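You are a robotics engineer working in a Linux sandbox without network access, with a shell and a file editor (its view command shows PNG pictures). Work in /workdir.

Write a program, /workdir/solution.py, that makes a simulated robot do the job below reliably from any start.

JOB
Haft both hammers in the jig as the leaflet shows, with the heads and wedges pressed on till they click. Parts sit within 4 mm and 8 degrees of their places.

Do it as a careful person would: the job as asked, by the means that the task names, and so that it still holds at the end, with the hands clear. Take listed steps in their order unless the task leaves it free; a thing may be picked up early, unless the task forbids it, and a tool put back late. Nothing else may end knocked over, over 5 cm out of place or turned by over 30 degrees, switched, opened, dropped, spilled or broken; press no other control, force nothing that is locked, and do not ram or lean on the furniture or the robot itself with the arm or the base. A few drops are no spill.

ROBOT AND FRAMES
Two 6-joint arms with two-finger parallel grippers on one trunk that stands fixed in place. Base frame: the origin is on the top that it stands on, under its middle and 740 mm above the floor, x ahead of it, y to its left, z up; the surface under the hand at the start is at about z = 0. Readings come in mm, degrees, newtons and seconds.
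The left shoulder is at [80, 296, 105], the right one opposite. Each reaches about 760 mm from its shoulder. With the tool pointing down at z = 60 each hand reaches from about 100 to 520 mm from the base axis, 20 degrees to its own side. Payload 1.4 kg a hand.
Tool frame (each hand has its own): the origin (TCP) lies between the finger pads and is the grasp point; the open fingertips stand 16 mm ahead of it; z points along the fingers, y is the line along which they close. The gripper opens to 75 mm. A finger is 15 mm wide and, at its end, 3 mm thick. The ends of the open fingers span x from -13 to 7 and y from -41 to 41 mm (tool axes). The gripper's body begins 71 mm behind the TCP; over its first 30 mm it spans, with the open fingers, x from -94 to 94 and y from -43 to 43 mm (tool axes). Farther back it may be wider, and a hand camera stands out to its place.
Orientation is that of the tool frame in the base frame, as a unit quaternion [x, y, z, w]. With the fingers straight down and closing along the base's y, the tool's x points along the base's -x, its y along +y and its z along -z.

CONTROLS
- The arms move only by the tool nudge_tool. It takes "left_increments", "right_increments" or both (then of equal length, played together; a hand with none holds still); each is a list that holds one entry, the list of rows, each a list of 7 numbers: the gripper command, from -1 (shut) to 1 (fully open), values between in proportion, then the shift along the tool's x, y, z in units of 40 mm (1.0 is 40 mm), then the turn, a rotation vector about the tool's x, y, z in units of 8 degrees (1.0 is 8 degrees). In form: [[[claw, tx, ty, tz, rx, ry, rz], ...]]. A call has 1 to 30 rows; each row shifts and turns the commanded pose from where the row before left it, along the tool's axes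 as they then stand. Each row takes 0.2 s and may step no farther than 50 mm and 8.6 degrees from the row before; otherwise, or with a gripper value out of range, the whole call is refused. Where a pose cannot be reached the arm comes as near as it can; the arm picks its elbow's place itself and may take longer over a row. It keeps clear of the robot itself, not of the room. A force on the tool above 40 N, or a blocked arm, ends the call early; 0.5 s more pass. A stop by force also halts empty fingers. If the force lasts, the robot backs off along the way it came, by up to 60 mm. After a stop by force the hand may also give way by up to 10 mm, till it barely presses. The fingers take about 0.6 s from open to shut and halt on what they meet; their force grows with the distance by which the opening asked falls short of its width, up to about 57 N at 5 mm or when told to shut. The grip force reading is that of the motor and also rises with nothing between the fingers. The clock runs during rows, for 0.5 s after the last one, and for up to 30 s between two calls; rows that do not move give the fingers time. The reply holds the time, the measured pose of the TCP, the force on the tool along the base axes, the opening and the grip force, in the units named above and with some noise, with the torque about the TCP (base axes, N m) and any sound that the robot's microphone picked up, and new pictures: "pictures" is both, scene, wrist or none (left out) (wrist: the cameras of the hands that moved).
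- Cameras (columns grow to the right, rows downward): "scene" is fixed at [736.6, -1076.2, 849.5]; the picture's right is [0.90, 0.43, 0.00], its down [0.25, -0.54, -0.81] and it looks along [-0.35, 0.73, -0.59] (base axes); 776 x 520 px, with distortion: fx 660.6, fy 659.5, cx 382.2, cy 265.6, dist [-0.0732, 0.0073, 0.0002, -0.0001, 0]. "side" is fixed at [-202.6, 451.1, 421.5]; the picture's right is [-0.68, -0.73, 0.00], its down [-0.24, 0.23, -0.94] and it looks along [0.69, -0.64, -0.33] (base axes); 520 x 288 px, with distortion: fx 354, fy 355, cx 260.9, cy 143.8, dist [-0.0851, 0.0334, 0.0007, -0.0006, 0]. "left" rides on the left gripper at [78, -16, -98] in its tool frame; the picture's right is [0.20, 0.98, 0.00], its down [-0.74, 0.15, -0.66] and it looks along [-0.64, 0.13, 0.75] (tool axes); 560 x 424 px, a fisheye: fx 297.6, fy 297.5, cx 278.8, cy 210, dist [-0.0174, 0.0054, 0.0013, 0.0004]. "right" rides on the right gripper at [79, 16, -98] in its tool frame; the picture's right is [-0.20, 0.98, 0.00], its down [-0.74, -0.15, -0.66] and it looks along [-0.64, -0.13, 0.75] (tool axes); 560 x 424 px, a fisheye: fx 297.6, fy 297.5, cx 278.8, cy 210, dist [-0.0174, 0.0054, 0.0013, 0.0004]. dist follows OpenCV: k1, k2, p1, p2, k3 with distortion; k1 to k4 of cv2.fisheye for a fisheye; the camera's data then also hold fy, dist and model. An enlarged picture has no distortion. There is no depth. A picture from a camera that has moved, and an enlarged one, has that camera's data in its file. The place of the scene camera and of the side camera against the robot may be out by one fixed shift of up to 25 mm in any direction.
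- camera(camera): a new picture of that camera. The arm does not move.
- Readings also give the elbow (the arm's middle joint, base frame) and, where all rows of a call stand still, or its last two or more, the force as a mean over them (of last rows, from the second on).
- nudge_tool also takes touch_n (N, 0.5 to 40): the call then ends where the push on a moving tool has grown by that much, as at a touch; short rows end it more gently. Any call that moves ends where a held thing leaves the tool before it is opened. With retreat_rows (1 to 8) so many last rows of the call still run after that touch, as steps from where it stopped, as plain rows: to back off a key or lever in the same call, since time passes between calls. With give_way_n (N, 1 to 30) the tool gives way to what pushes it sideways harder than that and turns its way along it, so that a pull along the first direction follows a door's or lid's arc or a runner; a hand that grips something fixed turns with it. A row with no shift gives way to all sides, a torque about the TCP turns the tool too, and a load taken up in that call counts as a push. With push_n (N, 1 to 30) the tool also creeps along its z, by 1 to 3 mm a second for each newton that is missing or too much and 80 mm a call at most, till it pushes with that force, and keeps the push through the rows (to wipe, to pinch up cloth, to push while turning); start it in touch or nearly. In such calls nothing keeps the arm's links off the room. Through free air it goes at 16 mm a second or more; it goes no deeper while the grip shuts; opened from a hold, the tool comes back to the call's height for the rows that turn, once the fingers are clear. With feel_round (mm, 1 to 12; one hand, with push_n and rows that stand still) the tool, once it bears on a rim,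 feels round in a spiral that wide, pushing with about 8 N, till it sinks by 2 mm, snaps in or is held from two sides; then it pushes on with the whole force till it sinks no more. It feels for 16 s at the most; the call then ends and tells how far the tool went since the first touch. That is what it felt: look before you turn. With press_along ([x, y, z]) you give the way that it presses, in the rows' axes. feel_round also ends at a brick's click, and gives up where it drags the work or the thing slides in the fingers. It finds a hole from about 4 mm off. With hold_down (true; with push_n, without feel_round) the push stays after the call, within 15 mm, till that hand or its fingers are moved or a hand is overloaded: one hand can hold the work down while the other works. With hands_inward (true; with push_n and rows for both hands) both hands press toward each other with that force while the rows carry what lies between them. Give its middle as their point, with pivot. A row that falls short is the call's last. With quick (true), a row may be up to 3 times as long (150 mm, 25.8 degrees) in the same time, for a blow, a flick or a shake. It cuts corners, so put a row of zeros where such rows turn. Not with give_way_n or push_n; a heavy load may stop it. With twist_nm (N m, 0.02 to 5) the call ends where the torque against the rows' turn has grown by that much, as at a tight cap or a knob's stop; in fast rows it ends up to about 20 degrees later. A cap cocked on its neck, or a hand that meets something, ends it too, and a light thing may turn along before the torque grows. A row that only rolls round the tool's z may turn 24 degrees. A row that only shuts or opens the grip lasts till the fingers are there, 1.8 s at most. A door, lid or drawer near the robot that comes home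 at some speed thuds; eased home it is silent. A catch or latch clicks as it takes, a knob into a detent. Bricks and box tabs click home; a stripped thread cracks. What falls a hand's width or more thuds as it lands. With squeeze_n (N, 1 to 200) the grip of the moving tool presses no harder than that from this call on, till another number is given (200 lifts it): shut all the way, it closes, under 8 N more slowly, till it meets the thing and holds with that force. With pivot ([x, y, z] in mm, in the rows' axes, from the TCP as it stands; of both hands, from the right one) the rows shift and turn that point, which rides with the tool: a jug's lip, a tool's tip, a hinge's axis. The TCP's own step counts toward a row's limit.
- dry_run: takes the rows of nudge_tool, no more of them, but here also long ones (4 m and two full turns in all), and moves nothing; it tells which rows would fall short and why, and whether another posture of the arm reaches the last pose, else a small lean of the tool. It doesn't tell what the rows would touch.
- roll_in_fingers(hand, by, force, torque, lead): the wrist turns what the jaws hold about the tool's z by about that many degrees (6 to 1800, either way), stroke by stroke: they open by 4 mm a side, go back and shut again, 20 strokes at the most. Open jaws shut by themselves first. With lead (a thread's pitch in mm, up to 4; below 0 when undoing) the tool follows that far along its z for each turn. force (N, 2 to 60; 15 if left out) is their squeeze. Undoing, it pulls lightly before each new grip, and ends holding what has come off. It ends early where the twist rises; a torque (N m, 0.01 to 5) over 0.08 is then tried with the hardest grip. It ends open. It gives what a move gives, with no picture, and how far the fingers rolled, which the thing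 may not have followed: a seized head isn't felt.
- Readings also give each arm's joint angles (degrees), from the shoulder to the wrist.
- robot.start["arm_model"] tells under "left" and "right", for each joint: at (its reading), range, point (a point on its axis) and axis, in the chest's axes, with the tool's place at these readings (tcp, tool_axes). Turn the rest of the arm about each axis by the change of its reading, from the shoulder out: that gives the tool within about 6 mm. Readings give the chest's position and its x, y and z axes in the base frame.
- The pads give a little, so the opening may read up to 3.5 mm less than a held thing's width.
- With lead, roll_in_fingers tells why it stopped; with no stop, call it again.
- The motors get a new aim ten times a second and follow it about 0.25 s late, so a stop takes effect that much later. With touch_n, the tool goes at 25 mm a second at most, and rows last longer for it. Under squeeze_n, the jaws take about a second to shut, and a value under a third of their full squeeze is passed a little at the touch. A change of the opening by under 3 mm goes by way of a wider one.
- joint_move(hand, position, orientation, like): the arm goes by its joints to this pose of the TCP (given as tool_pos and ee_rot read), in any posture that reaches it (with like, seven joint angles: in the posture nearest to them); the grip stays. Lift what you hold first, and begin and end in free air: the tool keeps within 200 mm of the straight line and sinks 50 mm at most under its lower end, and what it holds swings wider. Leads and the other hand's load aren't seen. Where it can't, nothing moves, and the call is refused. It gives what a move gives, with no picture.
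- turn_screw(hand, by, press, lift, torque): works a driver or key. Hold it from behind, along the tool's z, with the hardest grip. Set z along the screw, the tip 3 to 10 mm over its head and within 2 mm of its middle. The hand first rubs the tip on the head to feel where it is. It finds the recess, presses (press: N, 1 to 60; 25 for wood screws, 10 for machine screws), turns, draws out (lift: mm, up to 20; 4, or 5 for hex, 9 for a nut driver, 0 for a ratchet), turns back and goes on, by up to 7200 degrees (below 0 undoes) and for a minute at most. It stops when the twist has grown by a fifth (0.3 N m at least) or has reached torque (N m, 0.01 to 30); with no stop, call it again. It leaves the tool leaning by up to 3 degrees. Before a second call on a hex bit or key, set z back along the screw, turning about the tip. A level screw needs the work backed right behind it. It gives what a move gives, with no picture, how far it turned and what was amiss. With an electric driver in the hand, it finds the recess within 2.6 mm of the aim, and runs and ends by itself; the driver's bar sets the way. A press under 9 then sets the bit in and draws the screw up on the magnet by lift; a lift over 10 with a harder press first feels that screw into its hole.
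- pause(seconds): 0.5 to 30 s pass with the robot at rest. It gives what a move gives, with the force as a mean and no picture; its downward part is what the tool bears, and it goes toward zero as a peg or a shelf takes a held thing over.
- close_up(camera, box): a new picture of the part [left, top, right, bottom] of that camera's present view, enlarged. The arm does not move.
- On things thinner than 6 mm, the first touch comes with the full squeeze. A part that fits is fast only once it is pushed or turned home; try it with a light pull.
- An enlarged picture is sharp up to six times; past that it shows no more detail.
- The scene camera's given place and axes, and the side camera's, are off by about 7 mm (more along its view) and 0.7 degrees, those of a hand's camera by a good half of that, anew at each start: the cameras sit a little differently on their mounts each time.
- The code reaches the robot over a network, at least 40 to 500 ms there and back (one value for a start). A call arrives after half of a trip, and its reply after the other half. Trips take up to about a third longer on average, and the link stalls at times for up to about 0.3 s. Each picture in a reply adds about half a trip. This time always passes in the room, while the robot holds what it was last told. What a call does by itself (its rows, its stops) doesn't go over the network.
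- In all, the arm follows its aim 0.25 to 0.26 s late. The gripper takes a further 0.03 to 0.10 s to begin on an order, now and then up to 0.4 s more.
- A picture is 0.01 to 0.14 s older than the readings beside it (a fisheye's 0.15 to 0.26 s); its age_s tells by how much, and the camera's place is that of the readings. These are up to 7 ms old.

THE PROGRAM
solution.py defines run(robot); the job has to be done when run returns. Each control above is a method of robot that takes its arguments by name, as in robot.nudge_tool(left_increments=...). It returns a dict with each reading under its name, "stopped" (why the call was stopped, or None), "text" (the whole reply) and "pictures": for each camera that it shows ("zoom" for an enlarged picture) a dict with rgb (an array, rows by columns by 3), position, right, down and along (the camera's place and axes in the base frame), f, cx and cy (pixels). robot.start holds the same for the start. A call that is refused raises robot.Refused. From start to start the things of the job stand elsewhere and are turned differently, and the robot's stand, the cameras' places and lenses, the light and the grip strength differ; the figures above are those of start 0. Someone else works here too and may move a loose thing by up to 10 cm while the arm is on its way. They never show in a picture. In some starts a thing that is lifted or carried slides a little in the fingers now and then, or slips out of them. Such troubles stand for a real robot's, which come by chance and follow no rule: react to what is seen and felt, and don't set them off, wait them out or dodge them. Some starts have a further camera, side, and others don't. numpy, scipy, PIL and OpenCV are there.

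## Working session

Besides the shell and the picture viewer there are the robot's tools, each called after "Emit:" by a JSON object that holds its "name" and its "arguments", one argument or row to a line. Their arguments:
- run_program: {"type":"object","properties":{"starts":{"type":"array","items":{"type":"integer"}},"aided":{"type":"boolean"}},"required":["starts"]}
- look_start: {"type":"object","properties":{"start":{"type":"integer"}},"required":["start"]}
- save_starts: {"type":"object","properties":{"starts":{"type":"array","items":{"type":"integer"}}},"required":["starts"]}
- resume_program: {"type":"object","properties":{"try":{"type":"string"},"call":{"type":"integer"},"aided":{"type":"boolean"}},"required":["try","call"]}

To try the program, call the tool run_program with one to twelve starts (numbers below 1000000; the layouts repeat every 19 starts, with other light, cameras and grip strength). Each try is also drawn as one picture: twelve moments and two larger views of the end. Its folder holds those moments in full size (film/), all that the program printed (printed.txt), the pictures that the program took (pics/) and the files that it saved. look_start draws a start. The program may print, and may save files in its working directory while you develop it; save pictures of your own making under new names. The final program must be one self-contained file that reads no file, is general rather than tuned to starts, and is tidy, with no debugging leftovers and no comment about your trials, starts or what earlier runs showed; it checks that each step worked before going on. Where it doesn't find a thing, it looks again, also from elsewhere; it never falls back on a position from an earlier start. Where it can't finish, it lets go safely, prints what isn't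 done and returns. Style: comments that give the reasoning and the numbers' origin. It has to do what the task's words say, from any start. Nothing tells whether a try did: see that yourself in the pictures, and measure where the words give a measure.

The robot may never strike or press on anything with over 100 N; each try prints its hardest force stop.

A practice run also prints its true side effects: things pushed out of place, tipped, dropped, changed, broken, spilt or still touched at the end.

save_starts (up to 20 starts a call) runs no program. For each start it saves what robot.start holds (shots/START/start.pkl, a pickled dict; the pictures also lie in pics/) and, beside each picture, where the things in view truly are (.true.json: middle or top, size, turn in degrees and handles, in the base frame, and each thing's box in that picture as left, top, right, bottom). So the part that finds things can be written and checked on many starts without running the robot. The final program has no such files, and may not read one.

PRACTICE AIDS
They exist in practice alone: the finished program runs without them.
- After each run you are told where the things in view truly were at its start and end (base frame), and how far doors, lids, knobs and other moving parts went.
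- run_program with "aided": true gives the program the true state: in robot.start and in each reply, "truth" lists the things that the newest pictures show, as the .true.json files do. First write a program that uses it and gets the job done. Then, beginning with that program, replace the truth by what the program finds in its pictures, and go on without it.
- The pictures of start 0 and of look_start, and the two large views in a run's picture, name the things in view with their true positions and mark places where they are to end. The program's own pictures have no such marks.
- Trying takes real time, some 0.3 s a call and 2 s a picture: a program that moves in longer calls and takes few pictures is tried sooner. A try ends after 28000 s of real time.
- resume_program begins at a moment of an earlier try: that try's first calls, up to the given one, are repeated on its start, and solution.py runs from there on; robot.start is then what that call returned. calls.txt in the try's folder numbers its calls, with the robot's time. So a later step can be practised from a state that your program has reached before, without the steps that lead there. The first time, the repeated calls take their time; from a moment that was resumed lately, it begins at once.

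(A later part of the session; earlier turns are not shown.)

```bash
cd /workdir && ls && wc -l src/*.py
```

```text
__pycache__
build.py
calib.pkl
d1.py
devtools.py
finger.pkl
lay.py
lib.py
models.py
mont.py
old
pics
runs
shapes.pkl
shots
solution.py
src
start0
v
   11 src/00_head.py
  135 src/10_geometry.py
   91 src/20_solids.py
   81 src/25_things.py
  185 src/30_vision.py
   82 src/40_belief.py
  139 src/50_arm.py
  170 src/60_bench.py
  185 src/70_sight.py
  154 src/80_job.py
 1233 total
```

```bash
cd /workdir && cat src/00_head.py src/10_geometry.py src/20_solids.py src/25_things.py
```

```text
"""Haft two hammers in the jig: shafts, then heads, then wedges, as the leaflet shows."""

import collections
import itertools

import cv2
import numpy as np
from scipy.spatial import ConvexHull
from scipy.spatial.transform import Rotation


# ---------------------------------------------------------------------------
# Poses (4 x 4 matrices, mm and degrees) and the arm's kinematics
# ---------------------------------------------------------------------------

def pose(p=(0, 0, 0), R=None):
    T = np.eye(4)
    T[:3, 3] = p
    if R is not None:
        T[:3, :3] = R
    return T


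def shift(x=0.0, y=0.0, z=0.0):
    return pose((x, y, z))


def turn(x=0.0, y=0.0, z=0.0):
    """The turn by a rotation vector in degrees."""
    return pose(R=cv2.Rodrigues(np.radians([x, y, z]))[0])


def inv(T):
    return pose(-T[:3, :3].T @ T[:3, 3], T[:3, :3].T)


def apply(T, points):
    return np.asarray(points, float) @ T[:3, :3].T + T[:3, 3]


def rotvec(T):
    return np.degrees(Rotation.from_matrix(T[:3, :3]).as_rotvec())


def step(v):
    """The pose for six numbers: a shift and a rotation vector."""
    return shift(*v[:3]) @ turn(*v[3:6])


def gap(A, B):
    """The six numbers that lead from pose A to pose B, in A's axes."""
    D = inv(A) @ B
    return np.concatenate([D[:3, 3], rotvec(D)])


def carry(D):
    """The matrix that turns a small step of a frame into that of a frame fixed to it at D."""
    R, p = D[:3, :3].T, D[:3, 3]
    return np.block([[R, np.radians(R @ np.cross(np.eye(3), p).T)], [np.zeros((3, 3)), R]])


def between(A, B, share):
    return A @ step(share * gap(A, B))


def norm(v):
    return np.linalg.norm(v, axis=-1)


def unit(v):
    return v / np.maximum(norm(v), 1e-9)[..., None]


def heading(v):
    return np.degrees(np.arctan2(v[1], v[0]))


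def wrap(angle):
    return (angle + 180) % 360 - 180


def angle_between(a, b):
    return np.degrees(np.arccos(np.clip(unit(a) @ unit(b), -1, 1)))


UP = np.array([0, 0, 1.0])
DOWN = turn(y=180)      # fingers down, closing along y, camera toward -x


class Kinematics:
    """One arm. Its lengths are those of robot.start["arm_model"], turned to the
    readings HOME, at which the upper arm stands upright and the tool points down."""

    HOME = np.array([0, 0, 90, 90, 90, 0.0])
    LOW = np.array([-148, -88, 2, -88, 2, -118.0])
    HIGH = np.array([173, 118, 175, 88, 178, 118.0])
    POINTS = np.array([[0, 0, 64], [20, 0, 105], [20, 0, 369], [265, 0, 429], [265, 0, 355], [265, 0, 355.0]])
    TOOL = shift(221, 0, 188.7) @ DOWN

    def __init__(self, hand):
        s = self.sign = 1 if hand == "right" else -1
        self.foot = np.array([60, -300.0 * s, 0])
        self.axes = np.array([[0, 0, s], [0, 1, 0], [0, 1, 0], [0, 1, 0], [-s, 0, 0], [0, 0, -s]], float)

    def links(self, q):
        """How each of the six links is displaced from its place at HOME."""
        T, out = pose(self.foot), []
        for point, axis, angle in zip(self.POINTS, self.axes, q - self.HOME):
            M = turn(*(axis * angle))
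            M[:3, 3] = point - M[:3, :3] @ point
            T = T @ M
            out.append(T)
        return out

    def forward(self, q):
        return self.links(q)[5] @ self.TOOL

    def rates(self, q, point):
        """How a point on the hand moves (mm) and turns (degrees) for a degree of each joint."""
        links = self.links(q)
        axes = np.array([L[:3, :3] @ axis for L, axis in zip(links, self.axes)])
        pivots = np.array([apply(L, p) for L, p in zip(links, self.POINTS)])
        return np.vstack([np.radians(np.cross(axes, point - pivots)).T, axes.T])

    def inverse(self, T):
        """The joints for a tool pose, and the room left to the nearest joint limit
        (degrees; below zero out of reach). The last two axes meet in the wrist
        point, which fixes the arm's plane; the rest is a triangle in that plane."""
        x, z = T[:3, 0], T[:3, 2]
        wrist = T[:3, 3] - 44 * x - 166.3 * z - self.foot
        swing = np.arctan2(wrist[1], wrist[0])
        out, across = np.array([np.cos(swing), np.sin(swing), 0]), np.array([-np.sin(swing), np.cos(swing), 0])
        rise = np.arctan2(z[2], z @ out)
        r = np.hypot(wrist[0], wrist[1]) - 74 * np.cos(rise) - 20
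        h = wrist[2] - 74 * np.sin(rise) - 105
        upper, fore = 264.0, np.hypot(245, 60)
        bend = np.arccos(np.clip((r * r + h * h - upper ** 2 - fore ** 2) / (2 * upper * fore), -1, 1))
        shoulder = 90 - np.degrees(np.arctan2(h, r) + np.arctan2(fore * np.sin(bend), upper + fore * np.cos(bend)))
        elbow = np.degrees(bend + np.arctan2(60, 245))
        x0 = np.sin(rise) * out - [0, 0, np.cos(rise)]
        q = np.array([self.sign * np.degrees(swing), shoulder, elbow,
                      wrap(90 - np.degrees(rise) - shoulder - elbow),
                      90 - self.sign * np.degrees(np.arcsin(np.clip(z @ across, -1, 1))),
                      self.sign * np.degrees(np.arctan2(x @ np.cross(z, x0), x @ x0))])
        return q, min((upper + fore - np.hypot(r, h)) / 2, (q - self.LOW).min(), (self.HIGH - q).min())

# ---------------------------------------------------------------------------
# Shapes of the things, for matching their outlines to pictures
# ---------------------------------------------------------------------------

WOOD, STEEL, HOLE, METAL, MAT = range(5)


def oval(a, b, n=32):
    t = np.arange(n) * 2 * np.pi / n
    return np.stack([a * np.cos(t), b * np.sin(t)], 1)


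def oblong(a, b, r=0.0):
    """A rectangle of half sides a and b with corners rounded to r."""
    t = np.radians([0, 22.5, 45, 67.5, 90] if r else [45])
    return np.vstack([np.stack([r * np.cos(t + k * np.pi / 2) + sx * (a - r),
                                r * np.sin(t + k * np.pi / 2) + sy * (b - r)], 1)
                      for k, (sx, sy) in enumerate([(1, 1), (-1, 1), (-1, -1), (1, -1)])])


def stack(sections, axis=2):
    """Rings of points from (place along the axis, outline) pairs."""
    rings = np.array([np.c_[outline, np.full(len(outline), at)] for at, outline in sections])
    return np.roll(rings, axis + 1, axis=2)


class Solid:
    """A body skinned over stacks of rings, with flat marks (rims of holes) on it.
    It keeps short bits of edge with the normals of the faces on their two sides,
    and the convex slices between the rings, which tell what it hides."""

    def __init__(self, bodies, marks=(), pitch=3.0):
        edges, self.slices = [], []
        for rings, material in bodies:
            ahead = np.roll(rings, -1, axis=1)
            axis = unit(rings[-1].mean(0) - rings[0].mean(0))
            sides = unit(np.cross(ahead[1:] - rings[:-1], rings[1:] - ahead[:-1]))
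            cap = np.broadcast_to(axis, sides[:1].shape)
            faces = np.concatenate([-cap, sides, cap])
            edges.append((rings, ahead, faces[:-1], faces[1:], material))
            edges.append((rings[:-1], rings[1:], np.roll(sides, 1, axis=1), sides, material))
            for low, high in zip(rings, rings[1:]):
                if np.ptp(np.r_[low, high] @ axis) > 0.05:
                    planes = ConvexHull(np.r_[low, high], qhull_options="QJ").equations
                    self.slices.append(planes[np.unique(planes.round(2), axis=0, return_index=True)[1]])
        for ring, normal, material in marks:
            face = np.broadcast_to(np.array(normal, float), ring.shape)
            ahead = np.roll(ring, -1, axis=0)
            outward = unit(np.cross(ahead - ring, face))
            outward *= np.sign(((ring - ring.mean(0)) * outward).sum(1))[:, None]
            edges.append((ring, ahead, face, 1e-3 * outward - face, -1 - material))
        rows = np.vstack([np.c_[np.hstack([np.reshape(v, (-1, 3)) for v in e[:4]]), np.full(np.size(e[0]) // 3, e[4])]
                          for e in edges])
        length = norm(rows[:, 3:6] - rows[:, :3])
        rows, length = rows[length > 1e-3], length[length > 1e-3]
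        count = np.ceil(length / pitch).astype(int)
        share = np.concatenate([(np.arange(n) + 0.5) / n for n in count])[:, None]
        rows = np.repeat(rows, count, axis=0)
        self.points = rows[:, :3] + share * (rows[:, 3:6] - rows[:, :3])
        self.along = unit(rows[:, 3:6] - rows[:, :3])
        self.left, self.right = rows[:, 6:9], rows[:, 9:12]
        self.is_mark = rows[:, 12] < 0
        self.material = np.where(self.is_mark, -1 - rows[:, 12], rows[:, 12]).astype(int)
        self.smooth = (self.left * self.right).sum(1) > np.cos(np.radians(28))
        self.corners = np.vstack([rings.reshape(-1, 3) for rings, _ in bodies])
        self.boxes = np.array([[rings.min((0, 1)), rings.max((0, 1))] for rings, _ in bodies])
        self.middle = (self.corners.min(0) + self.corners.max(0)) / 2
        self.radius = norm(self.corners - self.middle).max()

    def hides(self, eye, points, grow=0.0):
        """Which points lie behind or in this body, grown by some mm, as seen from the eye."""
        rays, hidden = points - eye, np.zeros(len(points), bool)
        for planes in self.slices:
            room = grow - planes[:, :3] @ eye - planes[:, 3]
            rate = rays @ planes[:, :3].T
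            t = room / np.where(np.abs(rate) < 1e-9, 1e-9, rate)
            hidden |= np.where(rate < 0, t, 0).max(1) < np.minimum(np.where(rate >= 0, t, 1).min(1), 1)
        return hidden

    def outline(self, eye):
        """The bits of edge that bound the body or a mark as seen from the eye: their
        indices, and their outward normals at right angles to the line of sight."""
        rays = unit(self.points - eye)
        a, b = (self.left * rays).sum(1), (self.right * rays).sum(1)
        chosen = np.flatnonzero(np.where(self.is_mark, a < -0.15, a * b < 0))
        rays, middle = rays[chosen], unit(self.left[chosen] + self.right[chosen])
        normals = unit(np.cross(self.along[chosen], rays))
        normals *= np.sign((normals * middle).sum(1))[:, None]
        rounded = unit(middle - rays * (middle * rays).sum(1)[:, None])
        return chosen, np.where(self.smooth[chosen, None], rounded, normals)



# All sizes below were measured on enlarged pictures. Each part's frame has the axes
# that it has in the finished job: x along the jig, y toward the leaflet, z up.

JIG_TOP, SOCKET_FLOOR, RACK_TOP, WEDGE_LENGTH, WEDGE_IN_RACK = 74.0, 14.0, 21.0, 26.0, 10.0


def rim(a, b, x, z):
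    """The mouth of an oval hole in a face that looks up (z above zero) or down."""
    return np.c_[oval(a, b) + [x, 0], np.full(32, z)], (0, 0, np.sign(z)), HOLE


def shaft_shape(length, a, b, shoulder, tenon):
    """From the butt, at the origin, by way of the neck to the shoulder and the tenon."""
    profile = [(0, .9), (.008, 1), (.3, 1), (.4, .94), (.5, .89), (.6, .81), (.7, .72),
               (.8, .69), (.9, .74), (.96, .83), (1, .86)]
    rings = [(at * shoulder, oval(a * k, b * k)) for at, k in profile]
    return Solid([(stack(rings + [(shoulder + 0.01, oval(*tenon)), (length, oval(*tenon))]), WOOD)])


def turned(profile):
    """A round body along x from (x, radius) pairs."""
    return stack([(x, oval(r, r)) for x, r in profile], 0)


def ball_pein_shape():
    ball = [(32 + 11 * np.sin(t), 11 * np.cos(t)) for t in np.radians(np.arange(-40, 81, 15))]
    return Solid([(stack([(z, oblong(17, 11, 4)) for z in (-12, 12)]), STEEL),
                  (turned([(17, 9), (20, 8)] + ball), STEEL),
                  (turned([(-37, 11.5), (-26, 11.5), (-21, 8), (-17, 9)]), STEEL),
                  (turned([(-43.5, 9.5), (-42.5, 11.5), (-37, 11.5)]), METAL)],
                 [rim(9.5, 6.5, 0, z) for z in (-12, 12)])


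def cross_pein_shape():
    bar = [(-45, 13.5), (29, 13.5), (59.3, 2.4), (60, 1.8)]
    return Solid([(stack([(x, oblong(13.3, h, 0.6)) for x, h in bar], 0), STEEL),
                  (stack([(x, oblong(h, h, 3)) for x, h in ((-50, 11.5), (-49, 13.3), (-45, 13.3))], 0), METAL)],
                 [rim(11.7, 7.9, 0, z) for z in (-13.5, 13.5)])


def wedge_shape(width, material):
    """From the thin end, at the origin, up to the thick one."""
    return Solid([(stack([(0, oblong(0.6, width / 2)), (WEDGE_LENGTH, oblong(2, width / 2))]), material)], pitch=1.0)


def finger_shape(side):
    """One finger in the tool's axes, with its pad at y = 0: a plate with a straight
    edge on the camera's side, which widens and thickens toward the hand."""
    sections = [(-71, -98, 27, 4), (-59, -95, 27, 4), (-46, -66, 21.4, 3.8), (-30, -45, 14.7, 1.8),
                (-11, -28.4, 7, 0.5), (14.5, -6.6, 2.5, 0)]
    rings = [(z, np.array([[7, 0], [7, thick], [x, thick], [x, relief]])) for z, x, thick, relief in sections]
    rings.append((16, np.array([[6, 0], [6, 1.9], [-5, 1.9], [-5, 0]])))
    return stack([(z, (ring * [1, side])[::side]) for z, ring in rings])


FINGERS = {side: Solid([(finger_shape(side), STEEL)]) for side in (1, -1)}
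OPEN_FINGERS = Solid([(finger_shape(side)[2:] + [0, 37.5 * side, 0], STEEL) for side in (1, -1)])
PALM = Solid([(stack([(z, oblong(52, 44) - [46, 0]) for z in (-95, -71)]), STEEL)])

SHAPES = {
    "jig": Solid([(stack([(z, oblong(112 - d, 52 - d, 1.5)) for z, d in ((0, 1), (1, 0), (13, 0), (14, 1))]), STEEL),
                  (stack([(z, oblong(100, 32, 4)) for z in (14, JIG_TOP)]), WOOD)],
                 [rim(13.6, 10.1, -65, JIG_TOP), rim(16.6, 12.1, 65, JIG_TOP)]),
    "rack": Solid([(stack([(z, oblong(42, 20, 3)) for z in (0, RACK_TOP)]), WOOD)]),
    "hickory shaft": shaft_shape(250, 13, 9.5, 226, (9, 6)),
    "ash shaft": shaft_shape(275, 16, 11.5, 248, (11, 7.3)),
    "ball pein head": ball_pein_shape(),
    "cross pein head": cross_pein_shape(),
    "narrow wedge": wedge_shape(10, METAL),
    "wide wedge": wedge_shape(13, WOOD),        # brass has the tint of wood
}

# The leaflet puts the ball pein on the hickory shaft, in the jig's left socket, and the
# cross pein on the ash shaft, in the right one; both striking faces look to the left.
Hammer = collections.namedtuple("Hammer", "shaft head wedge socket length butt head_height head_width slot")
HAMMERS = [Hammer("hickory shaft", "ball pein head", "narrow wedge", -65, 250, (26, 19), 24, 23, -22),
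           Hammer("ash shaft", "cross pein head", "wide wedge", 65, 275, (32, 23), 27, 27, 22)]
WEIGHTS = {"hickory shaft": 0.6, "ash shaft": 0.9, "ball pein head": 2.2, "cross pein head": 3.5,
           "narrow wedge": 0.0, "wide wedge": 0.0, "rack": 0.5}      # newtons
```

```bash
cd /workdir && cat src/30_vision.py src/40_belief.py
```

```text
# ---------------------------------------------------------------------------
# Pictures, and fitting outlines to them
# ---------------------------------------------------------------------------

def soft(x):
    return 1 / (1 + np.exp(-np.clip(x, -30, 30)))


def tints(rgb):
    """Log red over green, log green over blue and log brightness. The first two
    do not change with shadow; the offset of 8 tames the grain in dark pixels."""
    rgb = rgb + np.float32(8)
    return np.stack([np.log(rgb[..., 0] / rgb[..., 1]), np.log(rgb[..., 1] / rgb[..., 2]),
                     np.log(rgb @ np.float32([0.3, 0.5, 0.2]))], -1)


class View:
    """A picture with its camera. Colours are taken relative to the green mat, which
    cancels the light and the camera's cast. Where the mat's tints aren't known yet,
    it is the least red of the large bright areas."""

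    def __init__(self, picture, mat=None):
        self.rgb = cv2.GaussianBlur(np.asarray(picture["rgb"], np.float32), (0, 0), 0.7)
        self.size = np.array(self.rgb.shape[1::-1])
        axes = np.array([picture["right"], picture["down"], picture["along"]], float).T
        self.told = pose(picture["position"], Rotation.from_matrix(axes).as_matrix())
        self.f = np.array([picture["f"], picture.get("fy", picture["f"])], float)
        self.centre = np.array([picture["cx"], picture["cy"]], float)
        self.model, self.dist = picture.get("model"), np.array(picture.get("dist", np.zeros(5)), float)
        every = tints(cv2.resize(self.rgb, None, fx=0.25, fy=0.25, interpolation=cv2.INTER_AREA)).reshape(-1, 3)
        if mat is None:
            bright = every[every[:, 2] > np.percentile(every[:, 2], 85) - 0.75]
            mat = np.median(bright[np.abs(bright[:, 0] - np.percentile(bright[:, 0], 12)) < 0.04], axis=0)
        green = every[(norm(every[:, :2] - mat[:2]) < 0.07) & (every[:, 2] > mat[2] - 0.9)]
        self.mat = mat if len(green) < 0.1 * len(every) else np.append(mat[:2], np.percentile(green[:, 2], 65))

    def project(self, points):
        """Pixels of points given in the camera's frame."""
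        xy, z, k = points[..., :2], points[..., 2:], self.dist
        if self.model == "fisheye":
            r = np.maximum(norm(xy)[..., None], 1e-9)
            t = np.arctan2(r, z)
            return self.centre + self.f * xy / r * t * np.polyval([k[3], k[2], k[1], k[0], 1], t * t)
        xy = np.where(z > 1, xy / np.maximum(z, 1), 1e3)
        r2 = np.minimum((xy * xy).sum(-1, keepdims=True), 1.5)
        return self.centre + self.f * xy * (1 + k[0] * r2 + k[1] * r2 * r2)

    def covers(self, pixels, border=3):
        inside = ((pixels >= border) & (pixels <= self.size - 1 - border)).all(-1)
        return inside & (norm(pixels - self.centre) < 305) if self.model == "fisheye" else inside

    def colours(self, pixels):
        flat = np.float32(pixels).reshape(-1, 2)
        rows = np.resize(flat, (-(-len(flat) // 512), 512, 2))
        rgb = cv2.remap(self.rgb, rows, None, cv2.INTER_LINEAR, borderMode=cv2.BORDER_REPLICATE)
        return rgb.reshape(-1, 3)[:len(flat)].reshape(*pixels.shape[:-1], 3)

    def likeness(self, rgb):
        """How much colours look like each material, 0 to 1. Against the mat, greys read
        about +0.27 red and -0.2 yellow, the woods over +0.5 red; the blackened steel is
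        under half as bright even on its lit side."""
        red, yellow, light = np.moveaxis(tints(rgb) - self.mat, -1, 0)
        wood = soft((red + 0.5 * yellow - 0.38) / 0.05)
        not_green = soft((red - yellow - 0.17) / 0.04)
        steel = (1 - wood) * np.maximum(not_green * soft((-0.3 - light) / 0.08), soft((-1.0 - light) / 0.08))
        metal = (1 - wood) * not_green * soft((light + 0.9) / 0.15)
        mat = (1 - wood) * (1 - not_green) * soft((light + 1.0) / 0.08)
        return np.stack([wood, steel, soft(-light / 0.4), metal, mat], -1)


class Edges:
    """What a picture shows across the outline that a solid would have at the pose T (in
    the camera's frame): for each bit of the outline, how strong a fitting edge is at each
    pixel's distance along its normal, up to reach. Screens are what may stand in the way:
    (solid, its pose in the camera's frame, a margin)."""

    def __init__(self, view, solid, T, reach, screens, most=260):
        eye = inv(T)[:3, 3]
        chosen, normals = solid.outline(eye)
        points = solid.points[chosen]
        pixels = view.project(apply(T, points))
        keep = np.flatnonzero(view.covers(pixels))
        cell = 3.0      # pixels: edges nearer than this to each other would tell the same twice
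        while True:
            cells = np.floor(pixels[keep] / cell) @ [1, 4096] + 0.1 * solid.material[chosen[keep]]
            keep = keep[np.unique(cells, return_index=True)[1]]
            if len(keep) <= most:
                break
            cell *= 1.4
        lifted = points[keep] + 0.4 * normals[keep] + 0.8 * unit(eye - points[keep])
        keep = keep[~solid.hides(eye, lifted)]
        for other, place, margin in screens:
            keep = keep[~other.hides(inv(place)[:3, 3], apply(inv(place) @ T, points[keep]), margin)]
        self.count, self.reach = len(keep), reach
        if not self.count:
            return
        self.points, self.normals, self.pixels = points[keep], normals[keep], pixels[keep]
        self.material = solid.material[chosen[keep]]
        across = view.project(apply(T, self.points + 0.1 * self.normals)) - self.pixels
        self.scale = norm(across) / 0.1       # pixels per mm
        self.lever = np.c_[self.normals, np.radians(np.cross(self.points, self.normals))] * self.scale[:, None]
        across = unit(across)
        line = self.pixels[:, None] + np.arange(-reach - 2, reach + 3.0)[:, None] * across[:, None]
        aside = across[:, None, ::-1] * [1.2, -1.2]
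        rgb = (view.colours(line - aside) + view.colours(line) + view.colours(line + aside)) / 3
        like = view.likeness(rgb)[np.arange(self.count), :, self.material]
        drop = np.clip(like[:, :-4] - like[:, 4:], 0, 1)
        fits = np.where(self.material[:, None] == HOLE, np.minimum(8 * drop, 1), 0.3 * like[:, :-4] + 0.7 * drop)
        self.slope = norm(rgb[:, 3:-1] - rgb[:, 1:-3]) / 2 * view.covers(line[:, 2:-2], 1)
        self.strength = fits * self.slope / (self.slope + 5)

    def peaks(self):
        """The four best edges on each normal: offsets to a fraction of a pixel, strengths."""
        s, row = self.slope, np.arange(self.count)[:, None]
        top = (s[:, 1:-1] > s[:, :-2]) & (s[:, 1:-1] >= s[:, 2:])
        strength = np.where(top, self.strength[:, 1:-1], 0)
        best = np.argsort(-strength, axis=1)[:, :4]
        before, at, after = s[row, best], s[row, best + 1], s[row, best + 2]
        fraction = 0.5 * (after - before) / np.maximum(2 * at - before - after, 1e-6)
        return best + 1 - self.reach + np.clip(fraction, -0.5, 0.5), strength[row, best]


class Fit:
    """Finds the step x from an expected pose T (in the camera's frame; prior is the
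    covariance of x) that lays a solid's outline on a picture's edges. share is then the
    part of the visible outline that lies on an edge, and found counts those bits."""

    def __init__(self, view, solid, T, prior, screens=()):
        self.view, self.solid, self.T, self.prior, self.screens = view, solid, T, prior, screens
        self.x, self.cov, self.share, self.found = np.zeros(6), prior, 0.0, 0
        if self.measure(1).count < 8:
            return
        doubt = np.sqrt(np.percentile((self.edges.lever @ prior * self.edges.lever).sum(1), 80))     # pixels
        last = max(0.8, 0.12 * np.median(self.edges.scale))      # the shapes are good to a tenth of a mm or two
        if doubt > 3 * last:
            self.search(int(min(3 * doubt + 4, 90)))
        for width in np.geomspace(np.clip(doubt, 2 * last, 6 * last), last, 4):
            self.refine(width, last)

    def measure(self, reach):
        self.edges = Edges(self.view, self.solid, self.T @ step(self.x), reach, self.screens)
        return self.edges

    def rates(self):
        """How many pixels each bit of the outline moves outward for each part of x."""
        return self.edges.lever @ carry(turn(*self.x[3:]))

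    def search(self, reach, rounds=6, tries=500):
        """A wide search for a first hold: draws of x are scored by the edge strength
        under their outlines, and the draws close in on the best ones."""
        random, cov = np.random.default_rng(0), self.prior * 1.5
        for _ in range(rounds):
            if self.measure(reach).count < 8:
                return
            draws = random.standard_normal((tries, 6)) @ np.linalg.cholesky(cov).T
            moved = draws @ self.rates().T
            blur = float(np.clip(0.2 * moved.std(), 1.0, 12))
            field = np.pad(cv2.GaussianBlur(self.edges.strength, (0, 1), blur, sigmaY=1e-3), ((0, 0), (1, 1)))
            index = np.clip(np.rint(moved + reach + 1), 0, field.shape[1] - 1).astype(int)
            total = self.x + draws
            score = field[np.arange(len(field)), index].mean(1)
            score *= np.exp(-0.01 * (total @ np.linalg.inv(self.prior) * total).sum(1))
            best = draws[np.argsort(-score)[:tries // 20]]
            self.x = self.x + best[:6].mean(0)
            cov = np.cov(best.T) + 0.08 * cov

    def refine(self, width, last):
        """Least squares to the nearest strong edges within a band (pixels)."""
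        self.share, self.found = 0.0, 0
        if self.measure(int(3 * width + 3)).count < 8:
            return
        rates, (offsets, strengths) = self.rates(), self.edges.peaks()
        dx, row, pull = np.zeros(6), np.arange(len(rates)), np.linalg.inv(self.prior)
        for _ in range(4):
            trust = strengths * np.exp(-0.5 * ((offsets - (rates @ dx)[:, None]) / (1.5 * width)) ** 2)
            best = trust.argmax(1)
            # Neighbouring bits share their errors, so each counts as if twice as vague.
            weight = trust[row, best] / max(width, 2 * last) ** 2
            self.cov = np.linalg.inv(rates.T @ (weight[:, None] * rates) + pull)
            dx = self.cov @ (rates.T @ (weight * offsets[row, best]) - pull @ self.x)
        self.x = self.x + dx
        self.hits = (strengths[row, best] > 0.1) & (np.abs(offsets[row, best] - rates @ dx) < 2 * width)
        self.share, self.found = self.hits.mean(), self.hits.sum()


# ---------------------------------------------------------------------------
# What is known, and how well
# ---------------------------------------------------------------------------

def spread(sizes, frame=None):
    """The covariance of a pose's error from six standard deviations. These hold in its own
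    axes, or in those of another frame, in which the pose is then given."""
    A = np.diag(np.asarray(sizes, float)) if frame is None else carry(frame) * sizes
    return A @ A.T


class Belief:
    """Everything that is known only roughly, as one Kalman filter: the joints' errors,
    the cameras' mountings and the things' poses. Each unknown is six numbers. Since their
    errors are kept together, two things seen in one picture are known against each other
    far better than either is known in the room."""

    def __init__(self):
        self.slots, self.anchors, self.used = {}, {}, set()
        self.x, self.cov = np.zeros(0), np.zeros((0, 0))

    def __getitem__(self, name):
        self.used.add(name)
        x, anchor = self.x[self.slots[name]], self.anchors[name]
        return x.copy() if anchor is None else anchor @ step(x)

    def rates(self, f):
        """The pose that f() works out from the unknowns, and its derivative by them."""
        self.used = set()
        T, J = f(), np.zeros((6, len(self.x)))
        for slot in [self.slots[name] for name in self.used]:
            for i in range(slot.start, slot.stop):
                self.x[i] += 0.01
                D = inv(T) @ f()
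                self.x[i] -= 0.01
                J[:, i] = 100 * np.r_[D[:3, 3], np.degrees(D[[2, 0, 1], [1, 2, 0]] - D[[1, 2, 0], [2, 0, 1]]) / 2]
        return T, J

    def doubt(self, f):
        """The standard deviations of the pose f()."""
        J = self.rates(f)[1]
        return np.sqrt(np.diag(J @ self.cov @ J.T))

    def set(self, name, value, error):
        """Starts an unknown anew: as a pose, as a function of the others that gives a pose,
        or (None) as six plain numbers about zero."""
        if name not in self.slots:
            self.slots[name] = slice(len(self.x), len(self.x) + 6)
            self.x, self.cov = np.pad(self.x, (0, 6)), np.pad(self.cov, (0, 6))
        anchor, J = self.rates(value) if callable(value) else (value, np.zeros((6, len(self.x))))
        slot, shared = self.slots[name], J @ self.cov
        own = shared @ J.T + error
        self.cov[slot], self.cov[:, slot] = shared, shared.T
        self.cov[slot, slot], self.x[slot], self.anchors[name] = own, 0, anchor

    def loosen(self, name, error):
        self.cov[self.slots[name], self.slots[name]] += error

    def fade(self, name, keep, error):
        """Lets an unknown that wanders about zero forget all but a share of its past."""
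        slot = self.slots[name]
        self.x[slot] *= keep
        self.cov[slot] *= keep
        self.cov[:, slot] *= keep
        self.loosen(name, (1 - keep ** 2) * error)

    def learn(self, f, fit, error):
        """Takes in a fit of the pose f(). error is what no fit can get below."""
        weight = np.linalg.inv(fit.cov) - np.linalg.inv(fit.prior)
        blunt = np.linalg.inv(np.eye(6) + weight @ error)
        weight, pull = blunt @ weight, blunt @ np.linalg.solve(fit.cov, fit.x)
        before = self.x.copy()
        for _ in range(2):      # once more from the new estimate, as turns of some degrees aren't linear
            T, J = self.rates(f)
            now = gap(fit.T, T)
            J = np.linalg.solve(carry(turn(*now[3:])), J)
            gain = self.cov @ J.T @ np.linalg.inv(np.eye(6) + weight @ J @ self.cov @ J.T)
            self.x = before + gain @ (pull - weight @ (now + J @ (before - self.x)))
        self.cov = self.cov - gain @ weight @ J @ self.cov
        self.cov = (self.cov + self.cov.T) / 2
```

```bash
cd /workdir && cat src/50_arm.py src/60_bench.py
```

```text
# ---------------------------------------------------------------------------
# Moving an arm
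# ---------------------------------------------------------------------------

class Trouble(Exception):
    """A step did not go as planned."""


class Arm(Kinematics):
    """An arm with soft, sticky joints. Poses here are true ones, as far as the joints'
    errors are known; joint angles are as the motors read them."""

    # From pressing on the table: each joint is a spring (N m per degree) between its
    # command and its reading, and it moves only when they differ by STICK degrees.
    SPRINGS = np.radians([80, 80, 80, 10, 10, 10])
    STICK = 0.42
    # From views of the jig in many postures: the readings are off by fixed amounts, and
    # by a little more that changes from posture to posture (degrees).
    OFFSETS = spread([0.6, 0.6, 0.6, 2, 2, 3])
    PLAY = spread([0.1, 0.12, 0.12, 0.2, 0.2, 0.2])

    def __init__(self, robot, hand, belief):
        super().__init__(hand)
        self.robot, self.hand, self.belief = robot, hand, belief
        belief.set((hand, "offsets"), None, self.OFFSETS)
        belief.set((hand, "play"), None, self.PLAY)
        self.q, self.clicks = None, 0
        self.read(robot.start)
        self.command, self.goal = self.forward(self.q), self.q      # the commanded pose; the angles meant by it
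        self.lead, self.trim = np.zeros(6), np.zeros(6)
        self.opening, self.held = 75.0, None

    def read(self, reply):
        turned_to = Rotation.from_quat(reply[self.hand + "_ee_rot"]).as_matrix()
        self.is_at(self.inverse(pose(reply[self.hand + "_tool_pos"], turned_to))[0])
        self.width = reply[self.hand + "_gripper_width"]
        self.clicks += "click" in reply["text"].lower()

    def is_at(self, q):
        if self.q is not None:
            self.belief.fade((self.hand, "play"), np.exp(-0.01 - norm(q - self.q) / 40), self.PLAY)
        self.q = q

    def errors(self):
        return self.belief[self.hand, "offsets"] + self.belief[self.hand, "play"]

    def tool(self, q=None):
        return self.forward((self.q if q is None else q) + self.errors())

    def solve(self, T):
        """The readings at which the tool truly is at T, and the room to their limits."""
        q, room = self.inverse(T)
        q = q - self.errors()
        return q, min(room + 2, (q - self.LOW).min(), (self.HIGH - q).min())

    def strain(self, q, force, point):
        """How far the commands must lie beyond the joints for a point of the tool
        to push with a force (base axes)."""
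        rates = self.rates(q, apply(self.forward(q), point))[:3]
        return np.degrees(rates).T @ force / 1000 / self.SPRINGS

    def aim(self, q, push=0.0, point=(0, 0, 0)):
        """The joint commands that hold the arm and its load at q while it pushes down."""
        aim = q + self.trim + self.STICK * self.lead + self.strain(q, -push * UP, point)
        if self.held:
            aim = aim + self.strain(q, WEIGHTS[self.held] * UP, apply(self.belief[self.held], SHAPES[self.held].middle))
        return np.clip(aim, self.LOW + 1.5, self.HIGH - 1.5)

    def send(self, aims, pace, **options):
        """Leads the commanded pose through joint commands, by pace mm a row at most."""
        rows, q = [], self.inverse(self.command)[0]
        for aim in aims:
            for count in itertools.count(1):
                poses = [self.command] + [self.forward(q + (aim - q) * (k + 1) / count) for k in range(count)]
                steps = np.array([gap(A, B) for A, B in zip(poses, poses[1:])])
                if norm(steps[:, :3]).max() <= pace and norm(steps[:, 3:]).max() <= min(8, pace / 2):
                    break
            rows += [[self.opening / 37.5 - 1, *(s / [40, 40, 40, 8, 8, 8]).tolist()] for s in steps]
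            q, self.command = aim, poses[-1]
        for first in range(0, len(rows), 30):
            reply = self.robot.nudge_tool(**{self.hand + "_increments": [rows[first:first + 30]]}, **options)
            self.read(reply)
            if reply["stopped"]:
                self.take_stock()
                raise Trouble(f"the {self.hand} arm was stopped: {reply['stopped']}")

    def take_stock(self):
        """Rows only tell changes. This sets the command outright, to where the arm is."""
        self.goal, self.lead = self.q, np.zeros(6)
        T = self.forward(self.aim(self.q))
        try:
            self.read(self.robot.joint_move(hand=self.hand, position=T[:3, 3].tolist(),
                                            orientation=Rotation.from_matrix(T[:3, :3]).as_quat().tolist()))
        except self.robot.Refused:
            pass
        self.command = T

    def follow(self, path, pace=40.0, push=0.0, point=(0, 0, 0), rest=0):
        """Goes through joint angles. Each command leads its joint by what friction takes."""
        aims = []
        for q in path:
            self.lead = np.clip(self.lead + (q - self.goal) / 0.15, -1, 1)
            self.goal = q
            aims.append(self.aim(q, push, point))
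        self.send(aims + aims[-1:] * rest, pace)

    def straight(self, T, pace=15.0, **options):
        """Goes to a pose along a straight line."""
        start = self.tool(self.goal)
        way = gap(start, T)
        count = int(max(norm(way[:3]) / (0.7 * pace), norm(way[3:]) / 5)) + 1
        solved = [self.solve(start @ step(way * (k + 1) / count)) for k in range(count)]
        if min(room for _, room in solved) < 0:
            raise Trouble(f"the {self.hand} arm cannot reach there")
        self.follow([q for q, _ in solved], pace, **options)

    def settle(self, T, point=(0, 0, 0), within=(1, 1, 1.5, 1, 1, 1), tries=6):
        """Brings a point of the tool to its place at the pose T, within so many mm and degrees
        (base axes). A joint lands only within 0.17 degrees of its aim, so of all sets
        of joints the one is moved that leaves the least error, this scatter included."""
        for attempt in range(tries + 1):
            now = self.tool()
            miss = np.r_[apply(T, point) - apply(now, point), rotvec(T @ inv(now))] / within
            if norm(miss[:2]) < 1 and np.abs(miss).max() < 1 or attempt == tries:
                return attempt < tries
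            rates, best = self.rates(self.q, apply(self.forward(self.q), point)) / np.c_[list(within)], (np.inf, None)
            for moved in list(itertools.product((0, 1), repeat=6))[1:]:
                dq = np.linalg.lstsq(rates * moved, miss, rcond=None)[0] * moved
                left = norm(miss - rates @ dq) ** 2 + (0.17 * norm(rates.T)) ** 2 @ moved
                best = min(best, (left, dq), key=lambda pair: pair[0])
            self.goal, self.lead = self.q, np.sign(best[1]) * (np.abs(best[1]) > 0.02)
            self.follow([self.q + best[1]], 15)
            self.trim = np.clip(self.trim + 0.6 * np.abs(self.lead) * (self.goal - self.q), -4, 4)

    def grip(self, opening, **options):
        self.opening = opening
        self.send([self.inverse(self.command)[0]] * 3, 40, **options)


# ---------------------------------------------------------------------------
# The things on the bench, and keeping clear of them
# ---------------------------------------------------------------------------

def beads(start, end, radius, count):
    return np.c_[np.linspace(start, end, count), np.full(count, radius)]


class Balls:
    """Spheres (x, y, z, radius) that stand for an arm."""

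    def __init__(self, balls):
        self.balls = balls

    def hides(self, eye, points, grow=0.0):
        rays, to = points - eye, self.balls[:, :3] - eye
        t = np.clip(rays @ to.T / (norm(rays) ** 2)[:, None], 0, 1)
        return (norm(t[..., None] * rays[:, None] - to) < self.balls[:, 3] + grow).any(1)


def moved(T, balls):
    return np.c_[apply(T, balls[:, :3]), balls[:, 3]]


def apart(a, b):
    return (norm(a[:, None, :3] - b[:, :3]) - a[:, None, 3] - b[:, 3]).min()


# The arm's links at HOME, link by link, from pictures; the base's size is what the
# controller keeps the hand's camera away from.
LINKS = [np.array([[0, 0, 20, 47], [0, 0, 50, 47], [20, 0, 105, 51.0]]),
         beads((20, 0, 160), (20, 0, 369), 38, 6),
         beads((70, 0, 425), (265, 0, 429), 38, 6),
         np.array([[265, 0, 385, 38], [315, 0, 355, 42.0]]),
         np.array([[265, 0, 355, 38.0]])]
POLE = beads((0, 0, 20), (0, 0, 320), 48, 7)


def hand_balls(side, opening):
    """The fingertips, and the rest of the hand with its camera, in the tool's frame."""
    rows = [(14, 5, -5, 2, 3), (7, 5, -11, 2.2, 3), (-1, 4, -17, 2.8, 3), (-11, 3, -24, 3.8, 4),
            (-22, 1, -32, 6, 4), (-35, -1, -43, 9, 4), (-48, -3, -60, 11, 4), (-62, -6, -86, 13.5, 5)]
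    fingers = [beads((x0, s * (opening / 2 + r), z), (x1, s * (opening / 2 + r), z), r, n)
               for z, x0, x1, r, n in rows for s in (1, -1)]
    body = [beads((-6, y, -85), (-86, y, -85), 14, 4) for y in (-31, 0, 31)]
    body += [beads((-44, 0, -115), (-44, 0, -140), 32, 2), [[-85, 0, -107, 22]],
             beads((5, 3 * side, -116), (60, 13 * side, -108), 8, 4), [[80, 16 * side, -100, 20]]]
    return np.vstack(fingers[:8]), np.vstack(fingers[8:] + body)


class Bench:
    """The arms, and the things that have been found."""

    def __init__(self, robot):
        self.robot, self.belief, self.things = robot, Belief(), []
        self.arms = [Arm(robot, hand, self.belief) for hand in ("left", "right")]

    def put(self, name, value, error):
        self.belief.set(name, value, error)
        if name not in self.things:
            self.things.append(name)

    def place(self, name):
        """A thing's pose. A held thing's unknown is its pose in the hand."""
        for arm in self.arms:
            if arm.held == name:
                return arm.tool() @ self.belief[name]
        return self.belief[name]

    def links(self, arm, q):
        links = arm.links(q + arm.errors())
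        return [moved(L, balls) for L, balls in zip(links, LINKS)], links[5] @ arm.TOOL

    def balls(self, arm, q=None):
        links, tool = self.links(arm, arm.q if q is None else q)
        return np.vstack(links + [moved(tool, b) for b in hand_balls(arm.sign, arm.width)])

    def travel(self, arm, goal, pace=45.0):
        """Goes to joint angles by a clear way: straight if it can, else by way of postures
        drawn at random, which two trees, from the start and from the goal, reach out to."""
        space, start = Space(self, arm), arm.goal
        ends = [(q, space.clearance(q)) for q in (start, goal)]

        def far(a, b):      # about the most that any part of the arm moves, in mm
            return norm((a - b) * [7, 7, 6, 4.5, 3, 2.5])

        def clear(a, b):
            count = int(far(a, b) / 15) + 1
            for k in sorted(range(1, count + 1), key=lambda k: k * 0.618 % 1):
                q = a + (b - a) * k / count
                if space.clearance(q) < min(22, *[room - 2 + 0.15 * far(q, end) for end, room in ends]):
                    return False
            return True

        paths, random = [], np.random.default_rng(0)
        trees = [[[start]], [[goal]]]
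        if clear(start, goal):
            paths.append([start, goal])
        for k in range(0 if paths else 500):
            q = start + (goal - start) * random.uniform(-0.1, 1.1)
            q = np.clip(q + random.standard_normal(6) * random.uniform(5, 30), arm.LOW + 6, arm.HIGH - 6)
            if space.clearance(q) < 22 or arm.inverse(arm.forward(q))[1] < 5:
                continue
            nearest = [min(tree, key=lambda way: far(way[-1], q) + 100 * len(way)) for tree in trees]
            reached = [clear(way[-1], q) for way in nearest]
            if all(reached):
                paths.append(nearest[0] + [q] + nearest[1][::-1])
            for tree, way, ok in zip(trees, nearest, reached):
                tree.extend([way + [q]] * ok)
            if len(paths) >= 4 or paths and k > 80:
                break
        if not paths:
            raise Trouble(f"no clear way for the {arm.hand} arm")
        path = min(paths, key=lambda way: sum(map(far, way, way[1:])))
        legs = []
        for a, b in zip(path, path[1:]):        # each leg starts and ends gently, for the wrist's sake
            count = int(far(a, b) / pace) + 2
            legs += [a + (b - a) * (0.4 * s + 0.6 * np.sin(s * np.pi / 2) ** 2) for s in np.arange(1, count + 1) / count]
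        arm.follow(legs, 48, rest=2)


class Space:
    """How much room one arm has, with the things and the other arm where they are now.
    The fingertips and the load may come as near as they like to the things in touching,
    which may also name the table."""

    def __init__(self, bench, arm, touching=(), opening=None, load=None, without=()):
        self.bench, self.arm, self.touches_table = bench, arm, "table" in touching
        self.tips, self.hand = hand_balls(arm.sign, max(arm.opening, arm.width) if opening is None else opening)
        self.load = np.zeros((0, 4))
        name, T = load or (arm.held, arm.held and bench.belief[arm.held])
        if name:
            low, high = SHAPES[name].corners.min(0), SHAPES[name].corners.max(0)
            half = np.eye(3)[np.argmax(high - low)] * np.max(high - low) / 2
            radius = np.sort(high - low)[1] * 0.6
            ends = (low + high) / 2 + np.outer([-1, 1], half - unit(half) * radius * 0.7)
            self.load = moved(T, beads(*ends, radius, int(2 * norm(half) / radius) + 1))
        boxes = [(inv(bench.place(other) @ shift(*box.mean(0))), (box[1] - box[0]) / 2, other in touching)
                 for other in bench.things if other not in (name, arm.held, *without) for box in SHAPES[other].boxes]
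        self.frames = np.array([box[0] for box in boxes]).reshape(-1, 4, 4)
        self.halves = np.array([box[1] for box in boxes]).reshape(-1, 1, 3)
        self.touched = np.array([box[2] for box in boxes], bool)
        self.others = np.vstack([POLE] + [bench.balls(other) for other in bench.arms if other is not arm])
        self.from_jig = inv(bench.place("jig")) if "jig" in bench.things else None

    def clearance(self, q):
        links, tool = self.bench.links(self.arm, q)
        near, hand = moved(tool, np.vstack([self.tips, self.load])), moved(tool, self.hand)
        balls = np.vstack([near, hand, *links[2:], links[1][2:]])
        local = balls[:, :3] @ self.frames[:, :3, :3].transpose(0, 2, 1) + self.frames[:, None, :3, 3]
        gaps = norm(np.maximum(np.abs(local) - self.halves, 0)) - balls[:, 3]
        gaps[self.touched, :len(near)] = np.inf
        room = [gaps.min(initial=np.inf), (balls[:, 2] - balls[:, 3])[len(near) * self.touches_table:].min(),
                apart(balls[len(self.tips) - 4:], self.others) - 15,
                apart(np.vstack([near[len(self.tips) - 4:], hand]), np.vstack([*links[:2], links[2][:4]]))]
        if self.from_jig is not None:
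            # The leaflet leans on the wall behind the jig: its foot is 155 mm from the
            # jig's middle, it slopes back by 35 degrees, and the wall is at 345 mm.
            _, y, z = apply(self.from_jig, balls[:, :3]).T
            behind = np.minimum((155 - y) * 0.82 + z * 0.57, 345 - y) - balls[:, 3]
            room.append(behind[len(near) * self.touches_table:].min())
        return min(room)

    def slack(self, poses, gap_needed=5.0):
        """What the worst of some tool poses has to spare, in mm or in degrees of a joint."""
        solved = [self.arm.solve(T) for T in poses]
        least = min(room for _, room in solved) - 4
        return least if least < 0 else min(least, *[self.clearance(q) - gap_needed for q, _ in solved])
```

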